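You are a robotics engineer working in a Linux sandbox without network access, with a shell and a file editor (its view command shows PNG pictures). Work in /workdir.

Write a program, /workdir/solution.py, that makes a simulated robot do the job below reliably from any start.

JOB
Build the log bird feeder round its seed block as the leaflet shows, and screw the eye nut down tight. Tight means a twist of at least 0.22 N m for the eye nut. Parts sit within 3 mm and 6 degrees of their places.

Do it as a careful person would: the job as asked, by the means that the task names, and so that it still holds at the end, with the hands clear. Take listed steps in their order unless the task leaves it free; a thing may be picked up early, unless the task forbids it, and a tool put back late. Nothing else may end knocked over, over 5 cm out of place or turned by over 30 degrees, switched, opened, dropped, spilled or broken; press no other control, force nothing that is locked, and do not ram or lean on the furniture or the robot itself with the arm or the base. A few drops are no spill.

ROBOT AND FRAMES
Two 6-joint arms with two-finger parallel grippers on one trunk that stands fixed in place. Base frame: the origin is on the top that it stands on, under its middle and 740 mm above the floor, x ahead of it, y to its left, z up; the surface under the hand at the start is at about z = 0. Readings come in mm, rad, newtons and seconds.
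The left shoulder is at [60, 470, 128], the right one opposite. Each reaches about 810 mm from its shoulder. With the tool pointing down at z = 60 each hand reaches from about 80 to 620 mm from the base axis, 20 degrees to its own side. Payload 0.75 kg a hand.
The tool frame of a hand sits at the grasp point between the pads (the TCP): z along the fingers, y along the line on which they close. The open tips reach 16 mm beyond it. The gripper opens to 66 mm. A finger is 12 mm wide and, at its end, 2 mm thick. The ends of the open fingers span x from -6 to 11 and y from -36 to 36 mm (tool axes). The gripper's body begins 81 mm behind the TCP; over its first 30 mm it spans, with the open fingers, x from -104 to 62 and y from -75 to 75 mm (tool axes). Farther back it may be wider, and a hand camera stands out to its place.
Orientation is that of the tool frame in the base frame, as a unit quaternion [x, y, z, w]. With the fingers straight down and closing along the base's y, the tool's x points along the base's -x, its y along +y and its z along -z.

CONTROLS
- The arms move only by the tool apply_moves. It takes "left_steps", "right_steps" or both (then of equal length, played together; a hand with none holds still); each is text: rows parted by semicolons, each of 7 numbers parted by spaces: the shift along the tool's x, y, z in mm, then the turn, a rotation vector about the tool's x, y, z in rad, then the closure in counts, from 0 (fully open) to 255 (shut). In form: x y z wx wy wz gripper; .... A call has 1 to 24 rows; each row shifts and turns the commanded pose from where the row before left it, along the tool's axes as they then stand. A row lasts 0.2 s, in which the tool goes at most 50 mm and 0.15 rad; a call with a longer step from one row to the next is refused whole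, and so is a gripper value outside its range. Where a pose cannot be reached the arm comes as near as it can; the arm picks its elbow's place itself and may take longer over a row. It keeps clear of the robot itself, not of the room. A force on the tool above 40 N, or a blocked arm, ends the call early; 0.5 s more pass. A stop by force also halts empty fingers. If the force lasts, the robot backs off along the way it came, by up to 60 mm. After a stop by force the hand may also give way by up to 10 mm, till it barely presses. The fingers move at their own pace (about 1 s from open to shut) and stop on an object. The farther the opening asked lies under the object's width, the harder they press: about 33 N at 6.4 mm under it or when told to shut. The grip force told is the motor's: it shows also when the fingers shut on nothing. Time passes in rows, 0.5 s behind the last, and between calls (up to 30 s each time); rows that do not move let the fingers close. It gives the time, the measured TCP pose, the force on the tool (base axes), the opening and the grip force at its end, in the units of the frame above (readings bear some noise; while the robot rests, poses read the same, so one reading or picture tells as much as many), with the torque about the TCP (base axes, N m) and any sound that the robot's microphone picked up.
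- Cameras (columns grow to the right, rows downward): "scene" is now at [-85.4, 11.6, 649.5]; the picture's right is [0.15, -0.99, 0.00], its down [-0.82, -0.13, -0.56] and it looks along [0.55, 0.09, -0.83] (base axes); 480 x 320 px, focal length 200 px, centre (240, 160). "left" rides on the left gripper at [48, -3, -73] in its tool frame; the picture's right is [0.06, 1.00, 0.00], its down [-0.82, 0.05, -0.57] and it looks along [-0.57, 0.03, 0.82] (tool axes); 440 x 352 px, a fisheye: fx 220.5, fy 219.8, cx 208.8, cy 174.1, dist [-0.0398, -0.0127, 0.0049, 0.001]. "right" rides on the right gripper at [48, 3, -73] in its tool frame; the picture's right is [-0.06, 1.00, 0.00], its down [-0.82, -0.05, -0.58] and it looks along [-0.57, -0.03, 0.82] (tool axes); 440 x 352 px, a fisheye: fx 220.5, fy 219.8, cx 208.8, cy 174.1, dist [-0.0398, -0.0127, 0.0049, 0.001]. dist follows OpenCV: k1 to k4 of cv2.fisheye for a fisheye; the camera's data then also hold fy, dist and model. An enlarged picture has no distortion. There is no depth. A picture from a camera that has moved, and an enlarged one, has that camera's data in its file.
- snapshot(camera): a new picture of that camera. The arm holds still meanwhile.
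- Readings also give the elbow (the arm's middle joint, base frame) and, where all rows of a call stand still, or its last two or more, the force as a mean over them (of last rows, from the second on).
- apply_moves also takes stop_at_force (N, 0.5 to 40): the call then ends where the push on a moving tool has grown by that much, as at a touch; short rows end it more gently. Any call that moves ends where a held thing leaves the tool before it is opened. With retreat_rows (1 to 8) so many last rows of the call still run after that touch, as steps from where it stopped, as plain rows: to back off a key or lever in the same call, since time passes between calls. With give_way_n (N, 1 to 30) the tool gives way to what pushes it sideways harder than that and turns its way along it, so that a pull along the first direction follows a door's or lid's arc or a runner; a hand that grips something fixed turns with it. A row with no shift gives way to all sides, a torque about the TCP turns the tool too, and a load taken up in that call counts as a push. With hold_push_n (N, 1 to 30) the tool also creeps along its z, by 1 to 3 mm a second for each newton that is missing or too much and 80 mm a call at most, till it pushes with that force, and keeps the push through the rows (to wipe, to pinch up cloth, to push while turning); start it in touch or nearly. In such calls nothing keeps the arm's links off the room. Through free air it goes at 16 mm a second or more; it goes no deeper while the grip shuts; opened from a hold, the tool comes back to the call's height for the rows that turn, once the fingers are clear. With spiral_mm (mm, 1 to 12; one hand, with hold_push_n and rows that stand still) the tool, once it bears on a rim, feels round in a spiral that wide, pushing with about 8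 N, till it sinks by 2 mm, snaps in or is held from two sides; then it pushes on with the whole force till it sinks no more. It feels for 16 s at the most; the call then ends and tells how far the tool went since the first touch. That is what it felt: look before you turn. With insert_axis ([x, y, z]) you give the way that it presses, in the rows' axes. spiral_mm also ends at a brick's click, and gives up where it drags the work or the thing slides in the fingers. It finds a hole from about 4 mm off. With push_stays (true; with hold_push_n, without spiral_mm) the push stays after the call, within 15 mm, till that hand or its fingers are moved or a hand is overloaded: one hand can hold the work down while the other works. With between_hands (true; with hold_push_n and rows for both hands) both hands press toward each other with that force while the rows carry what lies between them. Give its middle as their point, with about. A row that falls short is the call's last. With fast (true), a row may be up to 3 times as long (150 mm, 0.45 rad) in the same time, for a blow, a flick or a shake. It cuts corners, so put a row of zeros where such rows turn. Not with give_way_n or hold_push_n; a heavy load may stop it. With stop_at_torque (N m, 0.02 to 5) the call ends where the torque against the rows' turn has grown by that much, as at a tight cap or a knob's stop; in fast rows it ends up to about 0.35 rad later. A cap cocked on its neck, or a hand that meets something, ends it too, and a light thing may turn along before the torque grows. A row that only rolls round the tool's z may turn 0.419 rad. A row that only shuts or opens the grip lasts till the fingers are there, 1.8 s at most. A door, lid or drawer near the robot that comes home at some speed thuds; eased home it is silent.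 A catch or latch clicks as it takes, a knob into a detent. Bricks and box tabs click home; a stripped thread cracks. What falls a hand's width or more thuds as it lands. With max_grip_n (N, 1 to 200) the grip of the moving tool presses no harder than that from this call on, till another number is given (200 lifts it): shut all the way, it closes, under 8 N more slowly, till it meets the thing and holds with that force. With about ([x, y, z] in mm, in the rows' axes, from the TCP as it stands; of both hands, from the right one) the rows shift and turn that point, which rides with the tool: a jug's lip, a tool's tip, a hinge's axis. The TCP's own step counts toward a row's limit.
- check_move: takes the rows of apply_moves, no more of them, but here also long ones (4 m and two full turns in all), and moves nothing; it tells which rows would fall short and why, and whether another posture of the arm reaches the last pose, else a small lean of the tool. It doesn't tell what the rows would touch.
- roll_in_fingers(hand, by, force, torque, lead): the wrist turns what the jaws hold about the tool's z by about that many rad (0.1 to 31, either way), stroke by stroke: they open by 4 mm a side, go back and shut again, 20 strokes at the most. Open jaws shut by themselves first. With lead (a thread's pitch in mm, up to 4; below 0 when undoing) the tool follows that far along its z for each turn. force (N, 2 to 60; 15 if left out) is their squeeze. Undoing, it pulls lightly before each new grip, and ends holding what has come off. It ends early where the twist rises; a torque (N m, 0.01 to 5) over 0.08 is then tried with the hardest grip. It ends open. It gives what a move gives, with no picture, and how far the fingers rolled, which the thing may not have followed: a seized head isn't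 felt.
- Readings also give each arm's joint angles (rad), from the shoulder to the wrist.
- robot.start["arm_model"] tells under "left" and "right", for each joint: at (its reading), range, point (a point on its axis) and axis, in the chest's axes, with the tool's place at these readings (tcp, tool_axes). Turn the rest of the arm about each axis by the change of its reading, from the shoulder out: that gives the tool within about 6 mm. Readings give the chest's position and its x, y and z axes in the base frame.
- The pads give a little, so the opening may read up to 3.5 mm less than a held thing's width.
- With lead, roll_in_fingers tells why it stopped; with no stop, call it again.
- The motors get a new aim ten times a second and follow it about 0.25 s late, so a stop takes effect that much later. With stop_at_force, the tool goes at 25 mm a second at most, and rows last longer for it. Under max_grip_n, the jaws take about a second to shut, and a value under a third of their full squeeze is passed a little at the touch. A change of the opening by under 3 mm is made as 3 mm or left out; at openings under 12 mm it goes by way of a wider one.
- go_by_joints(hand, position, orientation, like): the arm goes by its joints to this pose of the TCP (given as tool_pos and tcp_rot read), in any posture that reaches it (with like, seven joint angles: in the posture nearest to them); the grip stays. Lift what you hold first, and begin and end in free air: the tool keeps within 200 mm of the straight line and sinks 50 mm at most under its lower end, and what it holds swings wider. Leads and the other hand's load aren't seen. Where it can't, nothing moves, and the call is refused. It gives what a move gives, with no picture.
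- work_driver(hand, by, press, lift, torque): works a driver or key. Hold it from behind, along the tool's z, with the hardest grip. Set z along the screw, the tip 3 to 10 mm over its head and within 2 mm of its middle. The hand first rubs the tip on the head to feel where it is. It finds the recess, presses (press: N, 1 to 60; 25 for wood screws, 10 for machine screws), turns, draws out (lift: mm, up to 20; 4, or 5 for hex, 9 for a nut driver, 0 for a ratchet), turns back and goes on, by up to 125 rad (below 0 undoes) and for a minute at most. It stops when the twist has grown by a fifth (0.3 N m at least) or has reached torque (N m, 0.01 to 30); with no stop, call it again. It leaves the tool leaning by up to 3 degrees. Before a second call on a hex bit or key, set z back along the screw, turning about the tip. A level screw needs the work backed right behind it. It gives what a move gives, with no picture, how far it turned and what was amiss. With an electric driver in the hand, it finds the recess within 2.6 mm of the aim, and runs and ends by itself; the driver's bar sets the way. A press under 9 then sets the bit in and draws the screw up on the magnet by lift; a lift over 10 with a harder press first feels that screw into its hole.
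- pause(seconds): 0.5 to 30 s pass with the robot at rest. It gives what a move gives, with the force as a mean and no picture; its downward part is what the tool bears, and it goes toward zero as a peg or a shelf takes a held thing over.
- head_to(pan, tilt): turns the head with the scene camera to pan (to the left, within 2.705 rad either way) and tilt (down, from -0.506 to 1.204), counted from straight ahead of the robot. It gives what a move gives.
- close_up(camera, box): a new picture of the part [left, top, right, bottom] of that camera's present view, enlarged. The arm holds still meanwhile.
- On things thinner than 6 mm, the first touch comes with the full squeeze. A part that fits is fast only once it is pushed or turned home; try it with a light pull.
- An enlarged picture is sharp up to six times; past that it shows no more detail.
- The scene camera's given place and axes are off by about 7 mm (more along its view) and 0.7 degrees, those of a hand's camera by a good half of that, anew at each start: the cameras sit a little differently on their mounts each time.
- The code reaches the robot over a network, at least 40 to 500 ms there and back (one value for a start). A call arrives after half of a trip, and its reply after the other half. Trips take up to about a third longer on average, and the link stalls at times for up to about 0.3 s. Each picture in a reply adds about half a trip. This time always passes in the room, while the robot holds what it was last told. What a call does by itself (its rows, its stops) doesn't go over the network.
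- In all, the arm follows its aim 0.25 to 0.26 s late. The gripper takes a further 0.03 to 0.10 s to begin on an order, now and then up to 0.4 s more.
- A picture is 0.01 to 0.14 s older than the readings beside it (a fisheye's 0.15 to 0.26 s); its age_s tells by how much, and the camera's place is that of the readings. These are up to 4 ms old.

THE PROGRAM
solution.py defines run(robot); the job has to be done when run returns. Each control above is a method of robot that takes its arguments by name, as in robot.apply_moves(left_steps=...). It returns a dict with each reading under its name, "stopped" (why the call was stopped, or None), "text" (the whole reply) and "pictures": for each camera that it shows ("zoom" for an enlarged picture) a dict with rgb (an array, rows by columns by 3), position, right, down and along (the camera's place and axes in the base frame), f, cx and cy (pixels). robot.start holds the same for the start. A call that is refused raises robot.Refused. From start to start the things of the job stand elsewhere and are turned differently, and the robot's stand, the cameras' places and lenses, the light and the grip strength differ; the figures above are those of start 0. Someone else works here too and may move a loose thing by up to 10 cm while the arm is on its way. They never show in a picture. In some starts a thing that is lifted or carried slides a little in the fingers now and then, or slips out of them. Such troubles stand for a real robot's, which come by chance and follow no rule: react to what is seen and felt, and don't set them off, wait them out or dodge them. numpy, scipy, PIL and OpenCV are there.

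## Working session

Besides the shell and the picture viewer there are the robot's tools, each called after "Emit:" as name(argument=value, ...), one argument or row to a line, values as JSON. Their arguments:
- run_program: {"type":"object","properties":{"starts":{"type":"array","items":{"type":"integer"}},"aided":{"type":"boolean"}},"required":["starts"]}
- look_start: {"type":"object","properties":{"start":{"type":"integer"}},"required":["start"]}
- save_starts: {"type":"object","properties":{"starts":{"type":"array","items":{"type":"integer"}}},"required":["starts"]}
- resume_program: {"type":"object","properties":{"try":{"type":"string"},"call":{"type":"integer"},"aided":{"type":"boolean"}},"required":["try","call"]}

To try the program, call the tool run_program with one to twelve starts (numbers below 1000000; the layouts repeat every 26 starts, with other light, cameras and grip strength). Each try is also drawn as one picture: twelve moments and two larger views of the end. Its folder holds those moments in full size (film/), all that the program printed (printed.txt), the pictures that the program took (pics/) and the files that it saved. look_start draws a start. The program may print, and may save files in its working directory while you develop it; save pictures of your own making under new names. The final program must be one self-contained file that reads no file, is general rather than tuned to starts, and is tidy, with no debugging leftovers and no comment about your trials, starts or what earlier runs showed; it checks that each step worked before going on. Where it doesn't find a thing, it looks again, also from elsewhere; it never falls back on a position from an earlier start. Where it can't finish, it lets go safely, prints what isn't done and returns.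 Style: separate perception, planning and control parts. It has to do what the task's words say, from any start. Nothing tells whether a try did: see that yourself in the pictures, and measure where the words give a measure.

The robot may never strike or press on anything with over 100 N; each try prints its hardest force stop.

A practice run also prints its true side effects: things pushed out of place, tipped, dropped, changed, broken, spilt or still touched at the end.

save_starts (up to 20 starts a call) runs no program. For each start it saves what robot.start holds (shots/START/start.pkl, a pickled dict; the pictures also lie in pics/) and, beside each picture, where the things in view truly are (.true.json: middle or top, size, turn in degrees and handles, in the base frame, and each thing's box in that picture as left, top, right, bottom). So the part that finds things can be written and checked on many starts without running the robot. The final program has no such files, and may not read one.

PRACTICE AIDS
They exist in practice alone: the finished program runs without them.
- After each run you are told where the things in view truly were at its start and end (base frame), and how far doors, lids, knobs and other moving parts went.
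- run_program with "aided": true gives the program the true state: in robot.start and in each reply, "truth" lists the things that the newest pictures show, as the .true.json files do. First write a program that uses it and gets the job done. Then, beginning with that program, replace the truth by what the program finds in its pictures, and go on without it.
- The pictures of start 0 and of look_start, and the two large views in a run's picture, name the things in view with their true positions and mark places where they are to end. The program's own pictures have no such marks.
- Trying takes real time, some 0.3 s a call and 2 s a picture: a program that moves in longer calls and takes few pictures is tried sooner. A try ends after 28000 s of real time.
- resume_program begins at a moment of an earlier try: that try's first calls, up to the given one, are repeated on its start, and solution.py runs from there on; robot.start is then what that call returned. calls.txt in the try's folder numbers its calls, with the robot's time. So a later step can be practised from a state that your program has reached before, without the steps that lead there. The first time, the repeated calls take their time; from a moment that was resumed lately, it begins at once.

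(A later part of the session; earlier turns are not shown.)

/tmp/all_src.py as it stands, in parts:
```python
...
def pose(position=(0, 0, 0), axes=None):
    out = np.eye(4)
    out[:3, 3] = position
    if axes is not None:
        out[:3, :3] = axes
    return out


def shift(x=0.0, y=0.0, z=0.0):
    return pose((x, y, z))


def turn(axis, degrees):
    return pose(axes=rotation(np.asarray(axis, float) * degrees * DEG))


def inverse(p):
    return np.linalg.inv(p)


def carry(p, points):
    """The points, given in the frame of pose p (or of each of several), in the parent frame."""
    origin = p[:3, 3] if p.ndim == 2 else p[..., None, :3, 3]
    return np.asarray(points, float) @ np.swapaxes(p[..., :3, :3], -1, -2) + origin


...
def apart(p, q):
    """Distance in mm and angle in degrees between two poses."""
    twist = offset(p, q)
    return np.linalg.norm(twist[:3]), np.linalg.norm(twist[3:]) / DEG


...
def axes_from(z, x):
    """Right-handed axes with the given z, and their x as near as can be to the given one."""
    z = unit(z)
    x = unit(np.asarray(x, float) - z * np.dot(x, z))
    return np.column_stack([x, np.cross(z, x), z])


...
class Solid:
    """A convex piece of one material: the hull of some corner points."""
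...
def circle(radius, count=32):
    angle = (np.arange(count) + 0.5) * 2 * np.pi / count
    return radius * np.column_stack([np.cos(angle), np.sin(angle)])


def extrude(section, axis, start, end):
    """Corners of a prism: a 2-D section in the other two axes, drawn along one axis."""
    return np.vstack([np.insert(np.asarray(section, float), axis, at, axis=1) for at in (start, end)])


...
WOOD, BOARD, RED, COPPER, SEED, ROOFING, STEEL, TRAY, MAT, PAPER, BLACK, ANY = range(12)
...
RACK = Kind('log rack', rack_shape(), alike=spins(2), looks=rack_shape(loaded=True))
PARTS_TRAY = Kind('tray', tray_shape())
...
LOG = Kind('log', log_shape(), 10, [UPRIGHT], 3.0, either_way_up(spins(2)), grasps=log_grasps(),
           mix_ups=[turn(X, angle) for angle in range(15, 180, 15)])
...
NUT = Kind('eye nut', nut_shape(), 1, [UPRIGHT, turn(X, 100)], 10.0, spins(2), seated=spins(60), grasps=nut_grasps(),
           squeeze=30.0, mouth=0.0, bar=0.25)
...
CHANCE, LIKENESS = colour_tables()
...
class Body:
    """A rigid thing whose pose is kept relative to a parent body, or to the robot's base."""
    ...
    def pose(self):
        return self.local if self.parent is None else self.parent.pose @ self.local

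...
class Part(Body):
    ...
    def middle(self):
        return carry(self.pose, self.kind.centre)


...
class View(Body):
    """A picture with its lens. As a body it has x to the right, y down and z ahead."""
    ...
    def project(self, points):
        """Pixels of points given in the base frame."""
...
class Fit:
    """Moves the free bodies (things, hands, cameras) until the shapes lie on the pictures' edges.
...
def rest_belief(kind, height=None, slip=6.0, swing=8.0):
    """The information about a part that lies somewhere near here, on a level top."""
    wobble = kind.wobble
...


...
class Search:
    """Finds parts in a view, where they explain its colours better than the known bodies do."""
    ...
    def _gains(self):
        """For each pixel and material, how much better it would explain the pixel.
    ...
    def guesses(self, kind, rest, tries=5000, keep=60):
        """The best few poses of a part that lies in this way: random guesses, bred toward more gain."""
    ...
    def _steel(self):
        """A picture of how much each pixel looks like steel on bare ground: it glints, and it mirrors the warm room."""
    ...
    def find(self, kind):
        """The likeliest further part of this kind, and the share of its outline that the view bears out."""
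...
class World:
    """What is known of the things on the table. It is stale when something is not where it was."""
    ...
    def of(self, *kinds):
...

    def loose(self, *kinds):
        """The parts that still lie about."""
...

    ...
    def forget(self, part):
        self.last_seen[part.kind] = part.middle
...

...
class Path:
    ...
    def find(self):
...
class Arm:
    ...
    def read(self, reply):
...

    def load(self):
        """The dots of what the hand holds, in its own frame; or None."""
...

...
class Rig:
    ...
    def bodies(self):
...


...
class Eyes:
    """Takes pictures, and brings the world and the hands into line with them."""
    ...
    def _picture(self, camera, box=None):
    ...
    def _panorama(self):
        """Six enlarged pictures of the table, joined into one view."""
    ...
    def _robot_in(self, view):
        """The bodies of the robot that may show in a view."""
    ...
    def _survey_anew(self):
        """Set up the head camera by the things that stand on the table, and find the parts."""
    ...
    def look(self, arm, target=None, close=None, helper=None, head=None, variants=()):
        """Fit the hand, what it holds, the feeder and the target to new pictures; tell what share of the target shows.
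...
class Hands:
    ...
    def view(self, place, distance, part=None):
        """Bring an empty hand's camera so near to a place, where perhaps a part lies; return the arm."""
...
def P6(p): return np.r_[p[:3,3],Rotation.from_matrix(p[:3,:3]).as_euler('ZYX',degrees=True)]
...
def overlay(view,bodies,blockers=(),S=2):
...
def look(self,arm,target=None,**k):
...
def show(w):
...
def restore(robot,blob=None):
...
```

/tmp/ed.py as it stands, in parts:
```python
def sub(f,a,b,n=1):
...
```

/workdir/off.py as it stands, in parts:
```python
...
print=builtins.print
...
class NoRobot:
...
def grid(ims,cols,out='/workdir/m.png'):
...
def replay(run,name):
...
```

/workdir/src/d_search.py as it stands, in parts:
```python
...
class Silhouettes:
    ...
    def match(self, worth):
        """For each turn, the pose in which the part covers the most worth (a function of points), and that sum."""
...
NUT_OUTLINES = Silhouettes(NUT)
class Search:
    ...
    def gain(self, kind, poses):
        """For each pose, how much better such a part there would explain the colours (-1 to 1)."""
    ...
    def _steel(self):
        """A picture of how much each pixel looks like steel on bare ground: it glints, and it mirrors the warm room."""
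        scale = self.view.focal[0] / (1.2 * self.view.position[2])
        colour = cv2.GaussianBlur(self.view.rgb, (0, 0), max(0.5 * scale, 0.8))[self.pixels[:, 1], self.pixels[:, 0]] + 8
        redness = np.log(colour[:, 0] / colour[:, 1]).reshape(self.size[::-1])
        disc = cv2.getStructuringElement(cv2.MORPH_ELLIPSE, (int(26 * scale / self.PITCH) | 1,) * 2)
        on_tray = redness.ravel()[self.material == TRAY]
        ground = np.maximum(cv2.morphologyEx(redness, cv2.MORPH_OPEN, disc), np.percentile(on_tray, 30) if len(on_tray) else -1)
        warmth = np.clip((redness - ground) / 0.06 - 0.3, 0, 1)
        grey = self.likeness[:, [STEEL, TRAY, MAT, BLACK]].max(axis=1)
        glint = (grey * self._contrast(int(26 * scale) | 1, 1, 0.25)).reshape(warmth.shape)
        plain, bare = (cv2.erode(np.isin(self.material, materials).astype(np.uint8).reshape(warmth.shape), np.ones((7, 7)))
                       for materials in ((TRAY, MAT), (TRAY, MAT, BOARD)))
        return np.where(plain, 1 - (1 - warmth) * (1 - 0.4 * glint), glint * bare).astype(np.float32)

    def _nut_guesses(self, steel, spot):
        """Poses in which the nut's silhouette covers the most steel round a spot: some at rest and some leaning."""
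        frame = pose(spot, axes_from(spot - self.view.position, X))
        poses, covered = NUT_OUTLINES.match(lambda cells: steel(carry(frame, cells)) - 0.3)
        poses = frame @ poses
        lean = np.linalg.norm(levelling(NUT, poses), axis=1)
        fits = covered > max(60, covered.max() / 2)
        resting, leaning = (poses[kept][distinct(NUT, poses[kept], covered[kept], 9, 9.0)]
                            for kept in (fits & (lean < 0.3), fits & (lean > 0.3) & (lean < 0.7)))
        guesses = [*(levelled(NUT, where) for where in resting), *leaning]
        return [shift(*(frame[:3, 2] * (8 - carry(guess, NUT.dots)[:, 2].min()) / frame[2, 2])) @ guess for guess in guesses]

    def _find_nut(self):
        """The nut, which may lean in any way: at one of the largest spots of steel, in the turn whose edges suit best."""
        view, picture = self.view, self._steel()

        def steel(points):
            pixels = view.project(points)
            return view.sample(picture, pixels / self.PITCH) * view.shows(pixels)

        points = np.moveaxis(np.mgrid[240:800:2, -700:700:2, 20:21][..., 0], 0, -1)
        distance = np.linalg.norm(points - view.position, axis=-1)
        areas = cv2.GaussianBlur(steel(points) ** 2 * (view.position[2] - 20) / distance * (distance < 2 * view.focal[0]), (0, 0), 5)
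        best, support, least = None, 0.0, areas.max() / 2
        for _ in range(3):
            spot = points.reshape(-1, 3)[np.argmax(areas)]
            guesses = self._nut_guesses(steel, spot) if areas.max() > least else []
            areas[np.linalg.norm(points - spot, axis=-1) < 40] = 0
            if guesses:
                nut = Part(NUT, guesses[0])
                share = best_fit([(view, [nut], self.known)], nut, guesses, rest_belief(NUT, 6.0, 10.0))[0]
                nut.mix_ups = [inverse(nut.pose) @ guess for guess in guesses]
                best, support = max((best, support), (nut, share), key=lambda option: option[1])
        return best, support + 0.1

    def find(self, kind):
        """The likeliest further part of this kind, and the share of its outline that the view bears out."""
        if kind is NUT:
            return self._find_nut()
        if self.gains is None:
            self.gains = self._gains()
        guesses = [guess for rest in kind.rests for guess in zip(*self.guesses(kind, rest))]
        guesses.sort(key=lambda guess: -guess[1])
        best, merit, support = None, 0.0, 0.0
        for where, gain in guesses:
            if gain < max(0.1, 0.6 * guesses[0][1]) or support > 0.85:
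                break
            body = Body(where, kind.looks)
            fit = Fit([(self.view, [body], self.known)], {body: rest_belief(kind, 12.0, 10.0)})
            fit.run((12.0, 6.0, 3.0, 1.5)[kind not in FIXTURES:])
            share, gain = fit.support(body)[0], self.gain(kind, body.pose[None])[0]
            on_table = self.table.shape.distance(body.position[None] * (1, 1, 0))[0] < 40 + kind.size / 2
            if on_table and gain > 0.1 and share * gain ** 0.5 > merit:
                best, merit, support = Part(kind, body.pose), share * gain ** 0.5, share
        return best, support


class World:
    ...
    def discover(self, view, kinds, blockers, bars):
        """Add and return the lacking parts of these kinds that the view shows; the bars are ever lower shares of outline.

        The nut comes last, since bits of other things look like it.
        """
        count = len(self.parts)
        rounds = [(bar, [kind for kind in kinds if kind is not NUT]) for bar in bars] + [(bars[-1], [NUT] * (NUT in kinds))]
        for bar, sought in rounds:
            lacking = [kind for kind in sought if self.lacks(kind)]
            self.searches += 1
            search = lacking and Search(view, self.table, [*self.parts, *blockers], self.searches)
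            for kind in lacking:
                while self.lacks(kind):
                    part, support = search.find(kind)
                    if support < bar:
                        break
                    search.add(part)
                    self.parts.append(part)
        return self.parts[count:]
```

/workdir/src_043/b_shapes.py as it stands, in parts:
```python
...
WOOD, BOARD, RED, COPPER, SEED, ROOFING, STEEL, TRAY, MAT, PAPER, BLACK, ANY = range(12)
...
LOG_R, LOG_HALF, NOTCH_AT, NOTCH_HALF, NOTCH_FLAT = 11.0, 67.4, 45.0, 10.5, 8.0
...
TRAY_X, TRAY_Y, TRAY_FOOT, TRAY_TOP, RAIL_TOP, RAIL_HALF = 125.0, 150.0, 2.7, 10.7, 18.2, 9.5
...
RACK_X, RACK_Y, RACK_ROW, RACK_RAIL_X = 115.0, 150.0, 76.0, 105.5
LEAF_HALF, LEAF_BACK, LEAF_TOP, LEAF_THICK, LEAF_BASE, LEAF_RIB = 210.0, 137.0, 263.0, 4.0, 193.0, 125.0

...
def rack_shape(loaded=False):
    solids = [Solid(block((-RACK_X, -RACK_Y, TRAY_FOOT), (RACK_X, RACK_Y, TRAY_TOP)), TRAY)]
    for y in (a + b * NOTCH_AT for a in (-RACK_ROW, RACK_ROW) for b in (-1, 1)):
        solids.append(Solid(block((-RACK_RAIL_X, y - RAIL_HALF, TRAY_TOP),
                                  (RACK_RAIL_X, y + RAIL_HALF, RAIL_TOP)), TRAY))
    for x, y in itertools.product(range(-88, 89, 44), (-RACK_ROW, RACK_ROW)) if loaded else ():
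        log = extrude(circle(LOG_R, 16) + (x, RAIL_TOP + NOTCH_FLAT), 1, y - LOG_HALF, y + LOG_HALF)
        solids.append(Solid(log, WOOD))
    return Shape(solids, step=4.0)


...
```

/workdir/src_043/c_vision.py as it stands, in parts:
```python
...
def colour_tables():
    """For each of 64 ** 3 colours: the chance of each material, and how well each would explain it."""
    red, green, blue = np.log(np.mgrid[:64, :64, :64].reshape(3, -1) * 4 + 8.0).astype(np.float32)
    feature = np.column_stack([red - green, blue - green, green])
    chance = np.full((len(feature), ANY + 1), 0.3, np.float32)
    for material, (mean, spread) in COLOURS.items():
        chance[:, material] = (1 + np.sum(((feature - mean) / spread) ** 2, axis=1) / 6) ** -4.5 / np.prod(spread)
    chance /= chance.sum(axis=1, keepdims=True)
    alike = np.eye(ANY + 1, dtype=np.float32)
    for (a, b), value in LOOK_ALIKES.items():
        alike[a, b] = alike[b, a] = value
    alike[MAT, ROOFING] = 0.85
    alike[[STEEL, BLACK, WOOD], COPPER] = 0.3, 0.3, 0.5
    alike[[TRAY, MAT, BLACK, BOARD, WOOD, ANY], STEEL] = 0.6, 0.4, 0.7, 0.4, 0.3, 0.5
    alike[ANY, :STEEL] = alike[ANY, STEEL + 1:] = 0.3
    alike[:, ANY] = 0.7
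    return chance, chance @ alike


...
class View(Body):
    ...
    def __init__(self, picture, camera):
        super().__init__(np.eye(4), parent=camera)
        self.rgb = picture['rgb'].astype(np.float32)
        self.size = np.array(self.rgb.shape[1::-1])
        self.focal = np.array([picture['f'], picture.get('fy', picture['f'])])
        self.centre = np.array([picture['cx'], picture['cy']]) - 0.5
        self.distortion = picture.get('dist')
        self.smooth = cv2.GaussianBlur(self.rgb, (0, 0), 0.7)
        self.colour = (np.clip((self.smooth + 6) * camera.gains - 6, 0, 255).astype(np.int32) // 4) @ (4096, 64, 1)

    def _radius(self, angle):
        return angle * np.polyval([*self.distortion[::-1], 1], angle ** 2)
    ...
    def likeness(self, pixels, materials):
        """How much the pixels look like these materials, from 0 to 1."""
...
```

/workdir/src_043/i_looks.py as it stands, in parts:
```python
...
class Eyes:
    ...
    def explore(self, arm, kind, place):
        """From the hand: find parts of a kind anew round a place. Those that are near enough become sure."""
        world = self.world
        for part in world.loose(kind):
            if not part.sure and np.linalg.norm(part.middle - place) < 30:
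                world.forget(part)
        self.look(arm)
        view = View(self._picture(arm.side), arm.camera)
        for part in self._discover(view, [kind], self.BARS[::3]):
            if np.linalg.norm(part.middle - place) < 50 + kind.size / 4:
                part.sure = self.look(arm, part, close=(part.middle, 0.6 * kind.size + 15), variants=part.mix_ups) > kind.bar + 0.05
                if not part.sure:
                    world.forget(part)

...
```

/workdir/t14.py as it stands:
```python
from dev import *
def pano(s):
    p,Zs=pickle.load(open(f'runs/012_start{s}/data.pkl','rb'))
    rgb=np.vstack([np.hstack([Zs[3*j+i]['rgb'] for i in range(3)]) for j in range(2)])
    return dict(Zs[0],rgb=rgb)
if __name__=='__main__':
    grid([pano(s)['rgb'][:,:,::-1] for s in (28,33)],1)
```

```bash
cd /workdir && cat > /tmp/t45.py <<'E'
import sys;sys.path.insert(0,'/workdir')
from off import *
ims=[]
for s in sys.argv[1:]:
    J,v=restore(NoRobot(),open(f'/tmp/first043_start{s}.bin','rb').read());w=J.world
    for p in w.of(NUT): w.forget(p)
    S=Search(v,w.table,[*w.parts,*J.rig.bodies()],1);st=cv2.resize(S._steel(),None,fx=2,fy=2)
    a=overlay(v,w.parts,[],1)[60:400,200:1250];b=np.dstack([st*255]*3).astype(np.uint8)[60:400,200:1250]
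    ims+=[a,b]
grid(ims,2);im=cv2.imread('/workdir/m.png');cv2.imwrite('/workdir/m.png',cv2.resize(im,None,fx=.8,fy=.8,interpolation=cv2.INTER_AREA))
E
python3 /tmp/t45.py 104 107 116 86
```

```text
(no output)
```

View /workdir/m.png

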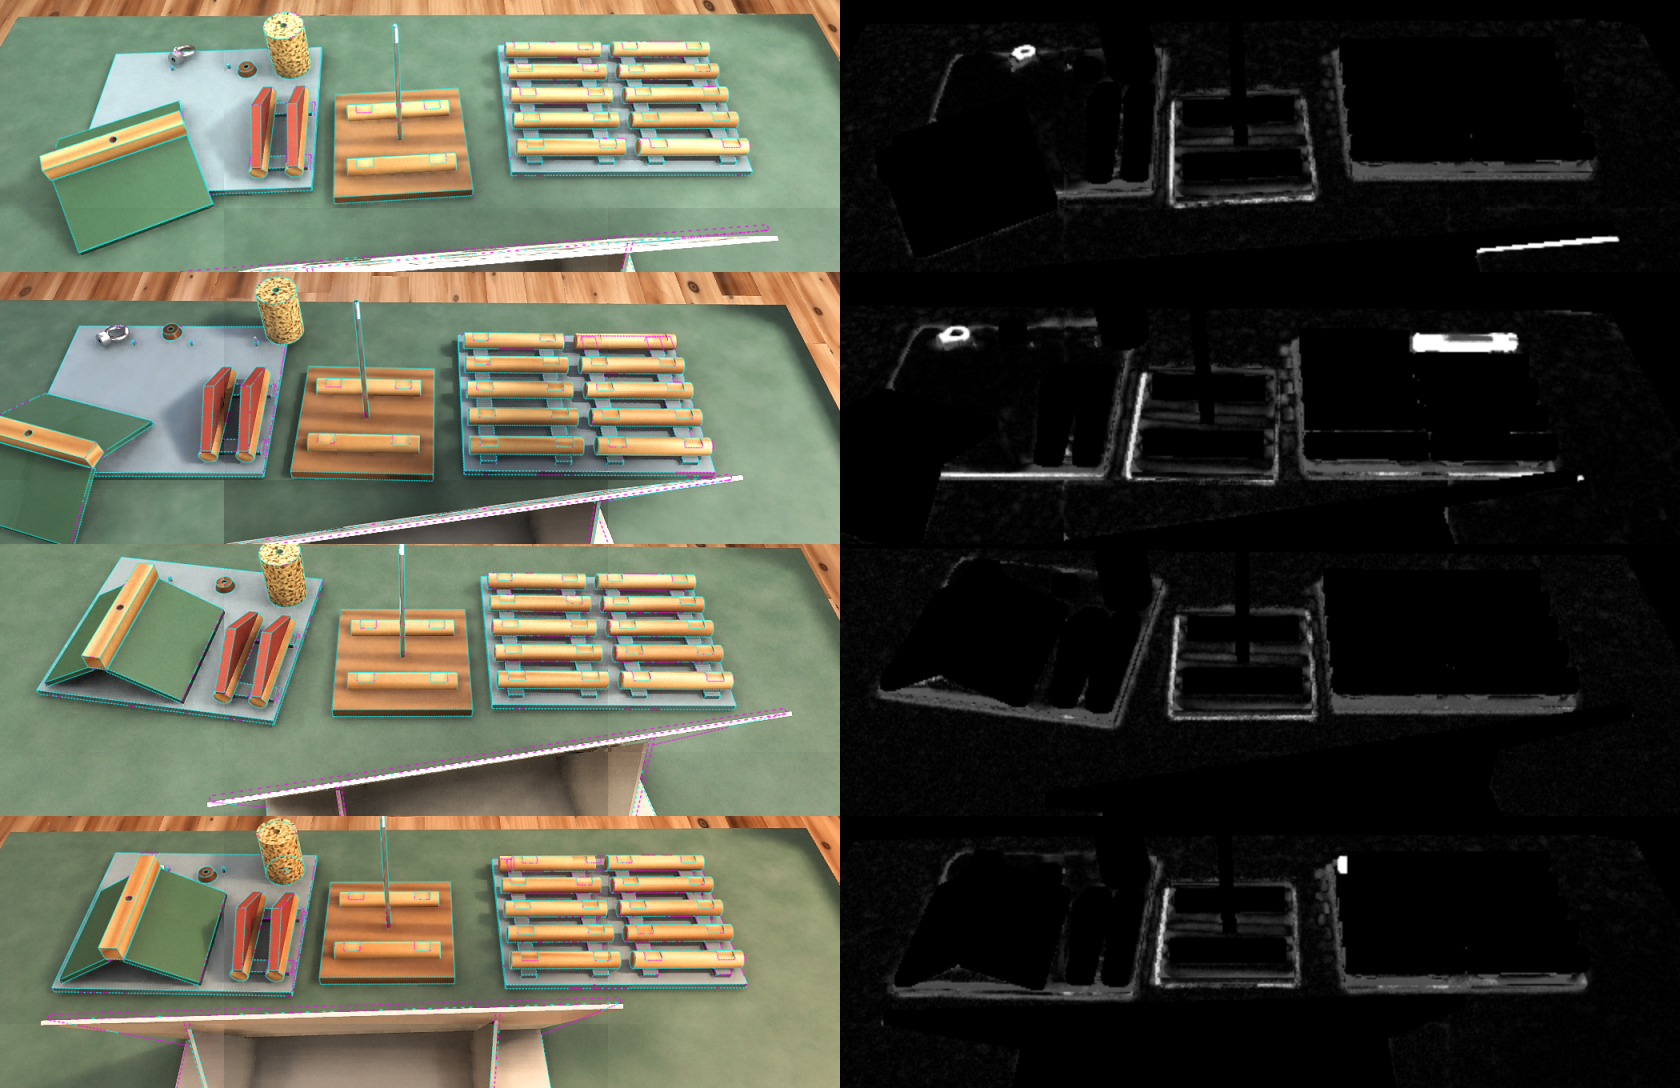

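```bash
cd /workdir && cat > /tmp/t46.py <<'E'
import sys;sys.path.insert(0,'/workdir')
from off import *
ims=[]
J,v=restore(NoRobot(),open(f'/tmp/first043_start107.bin','rb').read());w=J.world
for seed in range(3):
    S=Search(v,w.table,[*w.parts,*J.rig.bodies()],seed);S.gains=S._gains()
    P,G=S.guesses(LOG,LOG.rests[0]);print([(P6(p)[:4].round().tolist(),round(g,2)) for p,g in zip(P[:3],G)])
    p,sup=S.find(LOG);print(p and P6(p.pose),sup)
    if p: ims.append(cv2.getRectSubPix(overlay(v,[p],w.parts,3),(520,200),tuple(map(float,3*v.project(p.middle)))))
rack=w.of(RACK)[0];print([carry(inverse(rack.pose),p.middle).round().tolist() for p in w.of(LOG)])
J,v=restore(NoRobot(),open(f'/tmp/first043_start86.bin','rb').read());w=J.world
rack=w.of(RACK)[0];print([carry(inverse(rack.pose),p.middle).round().tolist() for p in w.of(LOG)])
p=max(w.of(LOG),key=lambda p:p.middle@(1,1,0));ims.append(cv2.getRectSubPix(overlay(v,[p],w.parts,3),(520,200),tuple(map(float,3*v.project(p.middle)))))
grid(ims,2)
E
python3 /tmp/t46.py
```

```text
[([573.0, -300.0, 11.0, 90.0], np.float64(0.49)), ([555.0, -285.0, 29.0, 89.0], np.float64(0.49))]
[ 560.9 -286.6   22.2  -90.5   -0.1    1.3] 0.5016819574598035
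[([573.0, -293.0, 11.0, 91.0], np.float64(0.5)), ([552.0, -284.0, 29.0, 90.0], np.float64(0.49))]
[ 561.7 -287.    21.2   89.4    0.3   -1.3] 0.5370846269675345
[([563.0, -288.0, 21.0, 90.0], np.float64(0.5))]
[ 561.2 -286.7   21.8   89.5    0.2   -1.3] 0.5086948091655432
[[88.0, -76.0, 26.0], [-0.0, -76.0, 26.0], [44.0, -76.0, 26.0], [-44.0, -76.0, 26.0], [44.0, 76.0, 26.0], [88.0, 76.0, 26.0], [-44.0, 76.0, 26.0], [-86.0, -77.0, 29.0], [-0.0, 76.0, 26.0]]
[[88.0, -76.0, 26.0], [44.0, 76.0, 26.0], [-0.0, -76.0, 26.0], [44.0, -76.0, 26.0], [-0.0, 76.0, 26.0], [-85.0, -58.0, 29.0], [-44.0, -77.0, 26.0], [-44.0, 76.0, 26.0], [88.0, 76.0, 26.0], [-88.0, 76.0, 26.0]]
```

View /workdir/m.png

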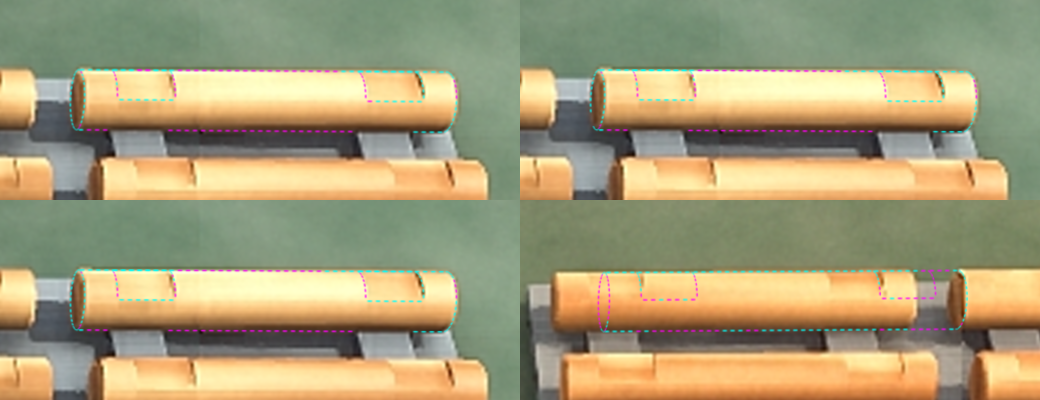

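```bash
cd /workdir && cat > /tmp/e3.py <<'E'
exec(open('/tmp/ed.py').read())
sub('b_shapes.py','''    for x, y in itertools.product(range(-88, 89, 44), (-RACK_ROW, RACK_ROW)) if loaded else ():
        log = extrude(circle(LOG_R, 16) + (x, RAIL_TOP + NOTCH_FLAT), 1, y - LOG_HALF, y + LOG_HALF)
        solids.append(Solid(log, WOOD))
''','''    log = extrude(circle(LOG_R, 16), 0, -LOG_HALF, LOG_HALF)
    solids += [Solid(carry(slot, log), WOOD) for slot in RACK_SLOTS if loaded]
''')
sub('b_shapes.py','''LEAF_HALF, LEAF_BACK''','''RACK_SLOTS = np.array([shift(x, y, RAIL_TOP + NOTCH_FLAT) @ turn(Z, 90)
                       for x in range(-88, 89, 44) for y in (-RACK_ROW, RACK_ROW)])
LEAF_HALF, LEAF_BACK''',2) if 0 else None
s=open('/workdir/src/b_shapes.py').read()
s=s.replace('''LEAF_HALF, LEAF_BACK, LEAF_TOP, LEAF_THICK, LEAF_BASE, LEAF_RIB =''','''RACK_SLOTS = np.array([shift(x, y, RAIL_TOP + NOTCH_FLAT) @ turn(Z, 90)
                       for x in range(-88, 89, 44) for y in (-RACK_ROW, RACK_ROW)])
LEAF_HALF, LEAF_BACK, LEAF_TOP, LEAF_THICK, LEAF_BASE, LEAF_RIB =''');open('/workdir/src/b_shapes.py','w').write(s)
sub('d_search.py','''        guesses.sort(key''','''        for rack in (body for body in self.known if body.shape is RACK.shape and kind is LOG):
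            guesses += zip(rack.pose @ RACK_SLOTS, self.gain(kind, rack.pose @ RACK_SLOTS) * 1.1)
        guesses.sort(key''')
sub('d_search.py','''        return np.where(plain, 1 - (1 - warmth) * (1 - 0.4 * glint), glint * bare).astype(np.float32)''','''        wooden = CHANCE[self.view.colour[self.pixels[:, 1], self.pixels[:, 0]]][:, [WOOD, SEED]].sum(axis=1).reshape(warmth.shape)
        return (np.where(plain, 1 - (1 - warmth) * (1 - 0.4 * glint), glint * bare) * (1 - wooden)).astype(np.float32)''')
E
python3 /tmp/e3.py; cat t37.py | head -20; cat > /tmp/t47.py <<'E'
import sys;sys.path.insert(0,'/workdir')
from off import *
_g=Search._nut_guesses;_b=best_fit;ROW=[]
def g(s,steel,spot):
    frame=pose(spot,axes_from(spot-s.view.position,X));P,c=NUT_OUTLINES.match(lambda cells:steel(carry(frame,cells))-0.3)
    ROW.append([spot[:2].round().astype(int).tolist(),int(c.max())]);return _g(s,steel,spot)
def best_fit(*a): r=_b(*a);ROW[-1].append(round(float(r[0]),2));return r
import off;off.best_fit=best_fit;Search._nut_guesses=g
if __name__=='__main__':
  for s in sys.argv[1:]:
    J,v=restore(NoRobot(),open(f'/tmp/first043_start{s}.bin','rb').read());w=J.world
    for p in w.of(NUT): w.forget(p)
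    ROW.clear();Search(v,w.table,[*w.parts,*J.rig.bodies()],1)._find_nut();print(s,ROW)
E
python3 /tmp/t47.py 104 107 108 110 114 116 87 91 86 101
```

```text
"""nut search on the saved whole views"""
from off import *
S=pickle.load(open('/workdir/nutset.pkl','rb'));seen=collections.Counter();ims=[]
N=int(sys.argv[1]) if len(sys.argv)>1 else 6
for run,n,c,p,d in S:
    seen[run]+=1
    if seen[run]>N: continue
    J,(arm,kind,place)=replay(run,f'explore_{n:04d}');w=J.world
    for q in w.loose(NUT): w.forget(q)
    try: J.eyes.look(arm)
    except Exception as e: print(e);J.rig.robot.n=n+1
    view=View(J.eyes._picture(arm.side),arm.camera);t0=time.time()
    s=Search(view,w.table,[*w.parts,*J.eyes._robot_in(view)],1);part,sup=s.find(NUT)
    print(run[9:],n,'%.1fs'%(time.time()-t0),'%.2f'%sup,part and (part.middle,'axis',(part.pose[:3,2]*100).round(),'ring',(part.pose[:3,1]*100*np.sign(part.pose[:3,1]@(.3,.2,1))).round()),flush=True)
    im=overlay(view,[part],[],3) if part else cv2.resize(cv2.imread(p),None,fx=3,fy=3)
    ims.append(cv2.getRectSubPix(im,(270,270),tuple(map(float,3*c))));cv2.putText(ims[-1],f"{run[9:]} {n}",(2,14),0,0.5,(0,0,255),1)
grid(ims,6)
104 [[[604, 336], 245, 0.76], [[240, 194], 80, 0.54], [[290, -384], 117, 0.76]]
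107 [[[574, 426], 330, 0.83]]
108 [[[594, 372], 381, 0.77]]
110 [[[576, 434], 217, 0.98], [[386, -320], 95, 0.69], [[350, 326], 79, 0.61]]
114 [[[590, 430], 381, 0.78]]
116 [[[478, 106], 51], [[536, 108], 48], [[438, 106], 42]]
87 [[[580, 288], 289, 0.88], [[242, 298], 85, 0.79], [[346, -326], 127, 0.56]]
91 [[[414, 136], 122, 0.52], [[612, 394], 101, 0.91], [[516, 142], 94, 0.5]]
86 [[[462, 126], 90, 0.54], [[422, 126], 82, 0.54], [[600, -118], 36]]
101 [[[618, 384], 371, 0.89]]
```

```bash
cd /workdir && cat > /tmp/t48.py <<'E'
import sys;sys.path[:0]=['/workdir','/tmp']
from t47 import *
S=pickle.load(open('/workdir/nutset.pkl','rb'));seen=collections.Counter()
for run,n,c,p,d in S:
    seen[run]+=1
    if seen[run]>5: continue
    J,(arm,kind,place)=replay(run,f'explore_{n:04d}');w=J.world
    for q in w.loose(NUT): w.forget(q)
    ROW[:]=[[]]
    try: J.eyes.look(arm)
    except Exception as e: J.rig.robot.n=n+1
    view=View(J.eyes._picture(arm.side),arm.camera);ROW.clear()
    Search(view,w.table,[*w.parts,*J.eyes._robot_in(view)],1).find(NUT);print(run[9:],n,ROW)
E
QUIET=1 python3 /tmp/t48.py
```

```text
80 523 [[[642, 388], 429, 0.68]]
89 744 [[[606, 406], 272, 0.54]]
89 756 [[[612, 408], 269, 0.67]]
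95 506 [[[566, 410], 285, 0.51]]
85 811 [[[532, 290], 74, 0.56]]
85 822 [[[538, 312], 187, 0.68]]
85 826 [[[532, 292], 191, 0.66]]
85 846 [[[538, 292], 272, 0.67]]
85 861 [[[532, 310], 187, 0.88]]
101 750 [[[616, 382], 450, 0.53]]
101 766 [[[616, 380], 467, 0.59]]
86 592 [[[592, 388], 411, 0.62]]
86 610 [[[594, 382], 310, 0.47]]
86 621 [[[596, 382], 264, 0.57]]
86 626 [[[594, 384], 324, 0.7]]
87 571 [[[582, 290], 257, 0.67]]
87 582 [[[584, 290], 329, 0.65]]
87 586 [[[584, 290], 309, 0.55]]
87 643 [[[584, 288], 297, 0.53]]
87 647 [[[586, 290], 382, 0.52]]
91 695 [[[582, 368], 198, 0.56]]
91 709 [[[592, 380], 257, 0.69]]
91 719 [[[596, 176], -59], [[616, 404], -68]]
91 727 [[[590, 378], 242, 0.69]]
91 732 [[[592, 386], 247, 0.69]]
```

```bash
cd /workdir && cat > /tmp/e4.py <<'E'
exec(open('/tmp/ed.py').read())
sub('d_search.py','''+ [(bars[-1], [NUT] * (NUT in kinds))]''','''+ [(bars[0], [NUT] * (NUT in kinds))]''')
sub('d_search.py','''        The nut comes last, since bits of other things look like it.''','''        Bits of other things look like the nut, so it comes last and has to meet the first bar.''')
sub('i_looks.py','self.BARS[::3])','self.BARS[-1:] * 2)')
sub('d_search.py','''some at rest and some leaning."""''','''some at rest, some leaning; and that area."""''')
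sub('d_search.py','''        return [shift(*(frame[:3, 2] * (8 - carry(guess, NUT.dots)[:, 2].min()) / frame[2, 2])) @ guess for guess in guesses]
''','''        lowered = [shift(*(frame[:3, 2] * (8 - carry(guess, NUT.dots)[:, 2].min()) / frame[2, 2])) @ guess for guess in guesses]
        return lowered, covered.max()
''')
sub('d_search.py','''            guesses = self._nut_guesses(steel, spot) if areas.max() > least else []''','''            guesses, covered = self._nut_guesses(steel, spot) if areas.max() > least else ([], 0)''')
sub('d_search.py','''                best, support = max((best, support), (nut, share), key=lambda option: option[1])
        return best, support + 0.1''','''                on_tray = any(body.shape is PARTS_TRAY.shape and apart(body.pose, nut.pose)[0] < 190 for body in self.known)
                merit = share + covered / 800 - (0.1 if on_tray else 0.25)
                best, support = max((best, support), (nut, merit), key=lambda option: option[1])
        return best, support''')
E
python3 /tmp/e4.py; export OMP_NUM_THREADS=1 QUIET=1; (python3 t44.py 043_start{104,107,108,110,114} > /tmp/a.txt 2>&1 & python3 t44.py 043_start{116,87,91,86,101} > /tmp/b.txt 2>&1; wait); cat /tmp/a.txt /tmp/b.txt | cut -c1-200; python3 t26.py 28 31 33 35 37 40 43 47 50 51 2>&1 | cut -c1-170 | tail -12
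```

```text
043_start104 22s [(array([116.,  51.,  16.]), array([ 0.9, -0.3, -0.3]))] []
043_start107 22s [(array([102.,  92.,  18.]), array([ 0.8, -0.6, -0.2]))] []
043_start108 20s [(array([86., 28., 20.]), array([ 0.3, -0.9, -0.3]))] []
043_start110 25s [(array([88., 60., 33.]), array([-0.,  0.,  1.]))] []
043_start114 23s [(array([121.,  78.,  15.]), array([-0.9, -0.5, -0. ]))] ['log']
043_start116 21s [] ['eye nut']
043_start87 21s [(array([122.,  44.,  16.]), array([ 0.5, -0.8, -0.3]))] []
043_start91 21s [(array([88., 60., 32.]), array([-0., -0.,  1.]))] []
043_start86 22s [] ['eye nut']
043_start101 24s [(array([98., 59., 20.]), array([-0.9,  0.3, -0.2]))] []
28 2 15s lacks [] eye nut unknown [617. 398.  26.] | (array([610., 378.,  22.]), 101, 168, array([ 99., 104.,  22.]))
31 5 23s lacks ['collar'] tray [ -1. -45.   0.] tilt 0/0 | eye nut? [-0.  1.  0.] tilt 100/101 | (array([561., 397.,  18.]), 100, 170, array([106.,  66.,  18.]))
33 7 15s lacks [] log [ -4. -21.   3.] tilt 1/0 | eye nut unknown [553. 300.  11.] | (array([553., 299.,  32.]), 1, 89, array([88., 60., 32.]))
35 9 17s lacks [] collar unknown [574. 349.  11.] | eye nut unknown [569. 302.  22.] | (array([579., 285.,  16.]), 106, 36, array([123.,  45.,  16.]))
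37 11 17s lacks [] roof [-3. -1.  3.] tilt 3/0 | eye nut unknown [619. 418.  19.] | (array([605., 404.,  28.]), 65, 29, array([ 90., 103.,  28.]))
40 14 14s lacks [] collar unknown [574. 448.  11.] | eye nut unknown [612. 397.  22.] | (array([630., 387.,  17.]), 104, 158, array([118.,  42.,  17.]))
43 17 15s lacks [] eye nut unknown [557. 430.  23.] | (array([566., 411.,  20.]), 100, 12, array([115.,  76.,  20.]))
47 21 15s lacks [] collar unknown [620. 288.  11.] | eye nut? [ 2. -0. -1.] tilt 2/0 | (array([603., 347.,  32.]), 2, 88, array([88., 60., 32.]))
50 24 18s lacks [] eye nut unknown [563. 344.  31.] | (array([563., 325.,  22.]), 114, 24, array([92., 29., 22.]))
51 25 15s lacks [] roof [-3. -2.  7.] tilt 4/0 | eye nut unknown [543. 408.  25.] | (array([527., 421.,  20.]), 104, 15, array([84., 81., 20.]))
```

```bash
cd /workdir && cat > /tmp/t46.py <<'E'
import sys;sys.path.insert(0,'/workdir')
from off import *
ims=[]
for s in (104,107,108,110,114,116,87,91,86,101):
    J,v=restore(NoRobot(),open(f'/tmp/first043_start{s}.bin','rb').read());w=J.world;rack=w.of(RACK)[0]
    L=np.array([carry(inverse(rack.pose),p.middle) for p in w.of(LOG)]);d=np.linalg.norm(L[:,None]-RACK_SLOTS[:,:3,3],axis=2).min(axis=1)
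    print(s,L[d>3].round().tolist())
    if s!=114: continue
    S=Search(v,w.table,[*w.parts,*J.rig.bodies()],0);S.gains=S._gains();print(S.gain(LOG,rack.pose@RACK_SLOTS).round(2))
    k=np.argmax(S.gain(LOG,rack.pose@RACK_SLOTS));b=Body(rack.pose@RACK_SLOTS[k],LOG.shape)
    ims.append(cv2.getRectSubPix(overlay(v,[b],w.parts,3),(520,200),tuple(map(float,3*v.project(b.position)))))
    for _ in range(3):
        f=Fit([(v,[b],S.known)],{b:rest_belief(LOG,12.,10.)}).run((6.,3.,1.5));print(f.support(b),carry(inverse(rack.pose),b.position))
    ims.append(cv2.getRectSubPix(overlay(v,[b],w.parts,3),(520,200),tuple(map(float,3*v.project(b.position)))))
grid(ims,2)
E
python3 /tmp/t46.py
```

```text
104 []
107 []
108 []
110 [[141.0, -90.0, 11.0], [-68.0, 72.0, 26.0]]
114 []
[-0.   0.4  0.  -0.   0.   0.   0.  -0.  -0.   0. ]
(np.float64(0.4974590065314134), np.float64(271.6335775374971)) [-90.8  77.   24.5]
(np.float64(0.4993442689518508), np.float64(271.2252345573054)) [-92.3  77.7  23.1]
(np.float64(0.49563363415497075), np.float64(258.3643558489232)) [-93.5  78.3  21.9]
116 []
87 [[85.0, -75.0, 28.0]]
91 []
86 []
101 [[186.0, 11.0, 11.0]]
```

View /workdir/m.png

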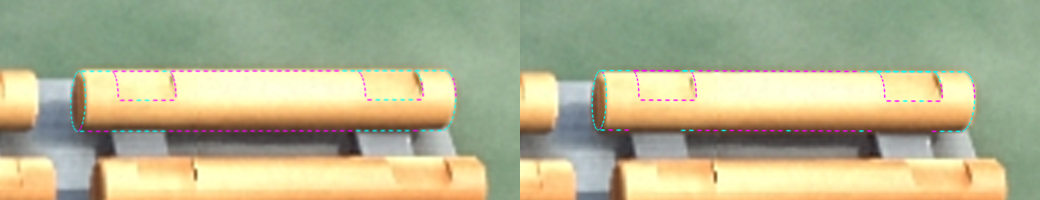

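```bash
cd /workdir && cat > /tmp/e5.py <<'E'
exec(open('/tmp/ed.py').read())
sub('c_vision.py','''        chance[:, material] = (1 + np.sum(((feature - mean) / spread) ** 2, axis=1) / 6) ** -4.5 / np.prod(spread)
''','''        off = (feature - mean) / spread
        off[:, 0] = np.where(red > np.log(252), np.maximum(off[:, 0], 0), off[:, 0])
        chance[:, material] = (1 + np.sum(off ** 2, axis=1) / 6) ** -4.5 / np.prod(spread)
''')
sub('c_vision.py','''    """For each of 64 ** 3 colours: the chance of each material, and how well each would explain it."""''','''    """For each of 64 ** 3 colours: the chance of each material, and how well each would explain it.

    Where red is at the top of its range, the true colour may be redder still.
    """''')
sub('c_vision.py','''    alike[[TRAY, MAT, BLACK, BOARD, WOOD, ANY], STEEL] = 0.6, 0.4, 0.7, 0.4, 0.3, 0.5
    alike[ANY, :STEEL] = alike[ANY, STEEL + 1:] = 0.3
    alike[:, ANY] = 0.7''','''    alike[ANY], alike[:, ANY] = 0.3, 0.7
    alike[[TRAY, MAT, BLACK, BOARD, WOOD, ANY], STEEL] = 0.6, 0.4, 0.7, 0.4, 0.3, 0.5''')
E
python3 /tmp/e5.py; export OMP_NUM_THREADS=1 QUIET=1; (python3 t44.py 043_start{104,107,108,110,114} > /tmp/a.txt 2>&1 & python3 t44.py 043_start{116,87,91,86,101} > /tmp/b.txt 2>&1; wait); cat /tmp/a.txt /tmp/b.txt | cut -c1-200;  python3 /tmp/t46.py | grep -v np.fl; python3 t26.py 28 31 33 35 37 40 43 47 50 51 2>&1 | cut -c1-100 | tail -12
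```

```text
043_start104 18s [(array([125.,  52.,  14.]), array([ 0.8,  0.3, -0.5]))] []
043_start107 19s [(array([102.,  92.,  18.]), array([ 0.8, -0.6, -0.2]))] []
043_start108 19s [(array([86., 28., 20.]), array([ 0.3, -0.9, -0.3]))] []
043_start110 25s [(array([88., 60., 33.]), array([-0.,  0.,  1.]))] []
043_start114 23s [(array([121.,  78.,  15.]), array([-0.9, -0.5, -0. ]))] []
043_start116 21s [] ['eye nut']
043_start87 21s [(array([122.,  44.,  16.]), array([ 0.5, -0.8, -0.3]))] []
043_start91 19s [(array([88., 60., 32.]), array([-0., -0.,  1.]))] []
043_start86 21s [] ['eye nut']
043_start101 21s [(array([98., 59., 20.]), array([-0.9,  0.3, -0.2]))] []
104 []
107 []
108 []
110 [[141.0, -90.0, 11.0], [-68.0, 72.0, 26.0]]
114 []
[-0. -0.  0. -0.  0.  0.  0. -0. -0.  0.]
116 []
87 []
91 []
86 []
101 [[186.0, 11.0, 11.0]]
28 2 16s lacks [] eye nut unknown [600. 397.  31.] | (array([605., 378.,  24.]), 110, 29, array([ 93
31 5 24s lacks ['collar'] tray [ -1. -45.   0.] tilt 0/0 | eye nut? [-0.  1.  0.] tilt 100/101 | (ar
33 7 16s lacks [] eye nut unknown [553. 300.  11.] | (array([553., 299.,  32.]), 1, 89, array([88., 
35 9 18s lacks [] collar unknown [574. 349.  11.] | eye nut unknown [569. 302.  22.] | (array([579.,
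37 11 18s lacks [] roof [-3. -1.  3.] tilt 3/0 | eye nut unknown [619. 418.  19.] | (array([605., 40
40 14 18s lacks [] collar unknown [574. 448.  11.] | eye nut unknown [613. 397.  21.] | (array([631.
43 17 17s lacks [] eye nut unknown [557. 430.  23.] | (array([566., 411.,  20.]), 100, 12, array([11
47 21 16s lacks [] collar unknown [620. 288.  11.] | eye nut? [ 2. -0. -1.] tilt 2/0 | (array([603.,
50 24 19s lacks [] eye nut unknown [563. 344.  31.] | (array([563., 325.,  22.]), 114, 24, array([92
51 25 15s lacks [] roof [-3. -2.  7.] tilt 4/0 | eye nut unknown [543. 408.  25.] | (array([527., 42
```

```bash
cd /workdir && cat > /tmp/t49.py <<'E'
import sys;sys.path.insert(0,'/workdir')
from off import *
J,v=restore(NoRobot(),open(f'/tmp/first043_start110.bin','rb').read());w=J.world;rack=w.of(RACK)[0]
print([carry(inverse(rack.pose),p.middle).round().tolist() for p in w.of(LOG)])
p=min(w.of(LOG),key=lambda p:np.linalg.norm(carry(inverse(rack.pose),p.middle)-(-68,72,26)));print(P6(p.pose))
ims=[cv2.getRectSubPix(overlay(v,w.of(LOG),w.parts,2),(640,330),tuple(map(float,2*v.project(p.middle)+(-100,60))))]
import t14
class FakeRig:
    arms=[]
    def bodies(s): return []
pic,Zs=pickle.load(open('/workdir/runs/012_start31/data.pkl','rb'));os.chdir('/workdir')
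w=World();e=Eyes(FakeRig(),w);e._picture=lambda c,box=None:pic
e._panorama=lambda:View(t14.pano(31),e.head)
e._survey_anew();v=e._panorama();t=w.of(PARTS_TRAY)[0]
ims.append(cv2.getRectSubPix(overlay(v,w.parts,w.parts,1.3),(640,330),tuple(map(float,1.3*v.project(t.middle)))))
grid(ims,2)
E
python3 /tmp/t49.py | tail -2
```

```text
[[141.0, -90.0, 11.0], [44.0, 76.0, 26.0], [44.0, -77.0, 26.0], [-0.0, 76.0, 26.0], [-44.0, 76.0, 26.0], [-44.0, -77.0, 26.0], [-68.0, 72.0, 26.0], [-1.0, -77.0, 26.0], [88.0, 76.0, 26.0], [-88.0, -77.0, 26.0]]
[ 574.6 -274.    26.2  -89.2    0.5    0.2]
```

View /workdir/m.png

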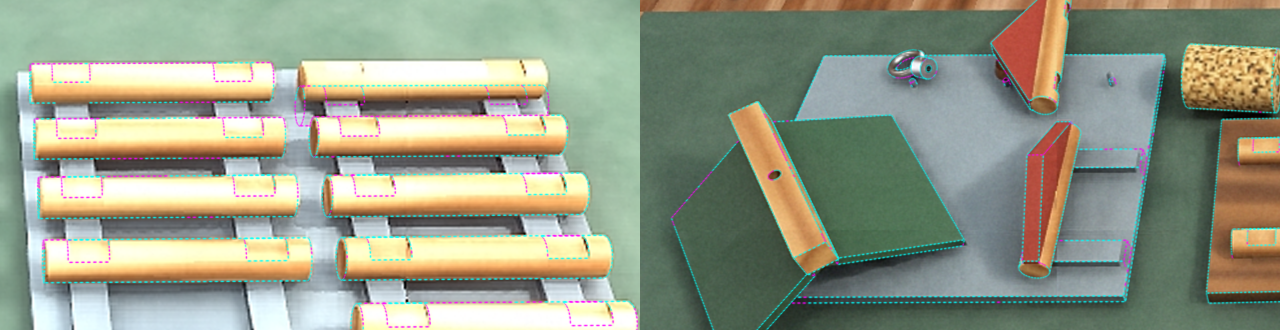

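```bash
cd /workdir && cat > /tmp/t50.py <<'E'
import sys;sys.path.insert(0,'/workdir')
from off import *
J,v=restore(NoRobot(),open(f'/tmp/first043_start110.bin','rb').read());w=J.world;rack=w.of(RACK)[0]
c=v.project(carry(rack.pose,(-88,76,26))).round().astype(int);print(J.eyes.head.gains)
for dy in range(-12,11,2): k=v.colour[c[1]+dy,c[0]];print(v.smooth[c[1]+dy,c[0]].round(),(CHANCE[k]*10).round().astype(int),'%.2f'%LIKENESS[k,WOOD])
E
python3 /tmp/t50.py
```

```text
[0.8 0.8 0.8]
[171. 193. 168.] [0 0 0 0 0 0 2 1 6 1 0 0] 0.00
[233. 237. 228.] [0 0 0 0 0 0 2 1 0 7 0 0] 0.00
[254. 255. 252.] [0 0 0 0 0 0 2 1 0 8 0 0] 0.00
[255. 255. 255.] [0 0 0 0 0 0 2 1 0 7 0 0] 0.00
[255. 255. 255.] [0 0 0 0 0 0 2 1 0 7 0 0] 0.00
[255. 255. 250.] [0 0 0 0 0 0 2 1 0 8 0 0] 0.00
[255. 254. 220.] [0 0 0 0 0 0 3 0 0 6 0 0] 0.02
[255. 243. 176.] [3 1 0 0 5 0 1 0 0 0 0 0] 0.70
[246. 201. 129.] [4 1 0 0 4 0 0 0 0 0 0 0] 0.82
[194. 142.  88.] [3 5 0 0 1 0 0 0 0 0 0 0] 0.73
[118.  81.  51.] [1 4 0 4 1 0 0 0 0 0 0 0] 0.42
[85. 70. 63.] [0 0 0 0 0 0 1 0 0 0 8 0] 0.06
```

```bash
cd /workdir && cat > /tmp/e6.py <<'E'
exec(open('/tmp/ed.py').read())
sub('c_vision.py','''        off = (feature - mean) / spread
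        off[:, 0] = np.where(red > np.log(252), np.maximum(off[:, 0], 0), off[:, 0])
        chance[:, material] = (1 + np.sum(off ** 2, axis=1) / 6) ** -4.5 / np.prod(spread)
''','''        chance[:, material] = (1 + np.sum(((feature - mean) / spread) ** 2, axis=1) / 6) ** -4.5 / np.prod(spread)
''')
sub('c_vision.py','''    Where red is at the top of its range, the true colour may be redder still.''','''    The last colour stands for glare, which any light material may show.''')
sub('c_vision.py','''    return chance, chance @ alike
''','''    likeness = chance @ alike
    likeness[-1, [WOOD, SEED, TRAY]] = 0.7
    return chance, likeness
''')
sub('c_vision.py',''' // 4) @ (4096, 64, 1)
''',''' // 4) @ (4096, 64, 1)
        self.colour[(self.smooth[..., 0] > 250) & (self.smooth[..., 1] > 230)] = -1
''')
E
python3 /tmp/e6.py; export OMP_NUM_THREADS=1 QUIET=1; (python3 t44.py 043_start{104,107,108,110,114} > /tmp/a.txt 2>&1 & python3 t44.py 043_start{116,87,91,86,101} > /tmp/b.txt 2>&1; wait); cat /tmp/a.txt /tmp/b.txt | cut -c1-200;  python3 /tmp/t46.py | grep -v np.fl | tr '\n' ' '; python3 t26.py 28 31 33 35 37 40 43 47 50 51 2>&1 | cut -c1-80 | tail -12; python3 /tmp/t48.py | awk '{printf "%s %s %s|",$1,$5,$6}'
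```

```text
043_start104 17s [(array([116.,  51.,  17.]), array([ 0.9, -0.3, -0.3]))] []
043_start107 17s [(array([102.,  92.,  18.]), array([ 0.8, -0.6, -0.2]))] []
043_start108 18s [(array([86., 28., 20.]), array([ 0.3, -0.9, -0.3]))] []
043_start110 24s [(array([88., 60., 32.]), array([-0., -0.,  1.]))] ['log']
043_start114 20s [(array([120.,  78.,  16.]), array([-0.9, -0.5,  0. ]))] []
043_start116 17s [] ['eye nut']
043_start87 20s [(array([113.,  40.,  27.]), array([ 0.5, -0.8, -0.3]))] []
043_start91 20s [(array([88., 60., 32.]), array([-0., -0.,  1.]))] []
043_start86 21s [] ['eye nut']
043_start101 23s [(array([98., 59., 20.]), array([-0.9,  0.3, -0.2]))] []
104 [] 107 [] 108 [] 110 [[141.0, -90.0, 11.0]] 114 [] [ 0. -0.  0. -0. -0.  0.  0. -0. -0.  0.] 116 [] 87 [] 91 [] 86 [] 101 [[186.0, 11.0, 11.0], [-72.0, 73.0, 26.0]] 28 2 16s lacks [] eye nut unknown [618. 398.  26.] | (array([610., 378.,  22.]),
31 5 25s lacks ['collar'] tray [ -1. -45.   0.] tilt 0/0 | eye nut? [-0.  1.  0.
33 7 16s lacks [] log [ -4. -21.   3.] tilt 1/0 | eye nut unknown [553. 300.  11
35 9 17s lacks [] collar unknown [574. 349.  11.] | eye nut unknown [568. 302.  
37 11 16s lacks [] roof [-3. -1.  3.] tilt 3/0 | eye nut unknown [597. 398.  22.
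40 14 17s lacks [] log [ -4. -22.   3.] tilt 0/0 | collar unknown [574. 448.  11
43 17 17s lacks [] eye nut unknown [556. 430.  23.] | (array([566., 411.,  20.])
47 21 16s lacks [] collar unknown [620. 288.  11.] | eye nut? [ 1. -0. -0.] tilt
50 24 20s lacks [] eye nut unknown [563. 344.  31.] | (array([563., 325.,  23.])
51 25 16s lacks [] roof [-3. -2.  7.] tilt 4/0 | eye nut unknown [543. 408.  25.
80 429, 0.68]]|89 272, 0.54]]|89 269, 0.67]]|95 285, 0.51]]|85 75, 0.56]]|85 187, 0.68]]|85 191, 0.68]]|85 272, 0.66]]|85 188, 0.88]]|101 450, 0.55]]|101 467, 0.58]]|86 411, 0.62]]|86 310, 0.47]]|86 264, 0.57]]|86 324, 0.7]]|87 257, 0.67]]|87 329, 0.65]]|87 309, 0.55]]|87 297, 0.53]]|87 382, 0.52]]|91 198, 0.56]]|91 257, 0.69]]|91 -59], [[616,|91 242, 0.69]]|91 247, 0.69]]|
```

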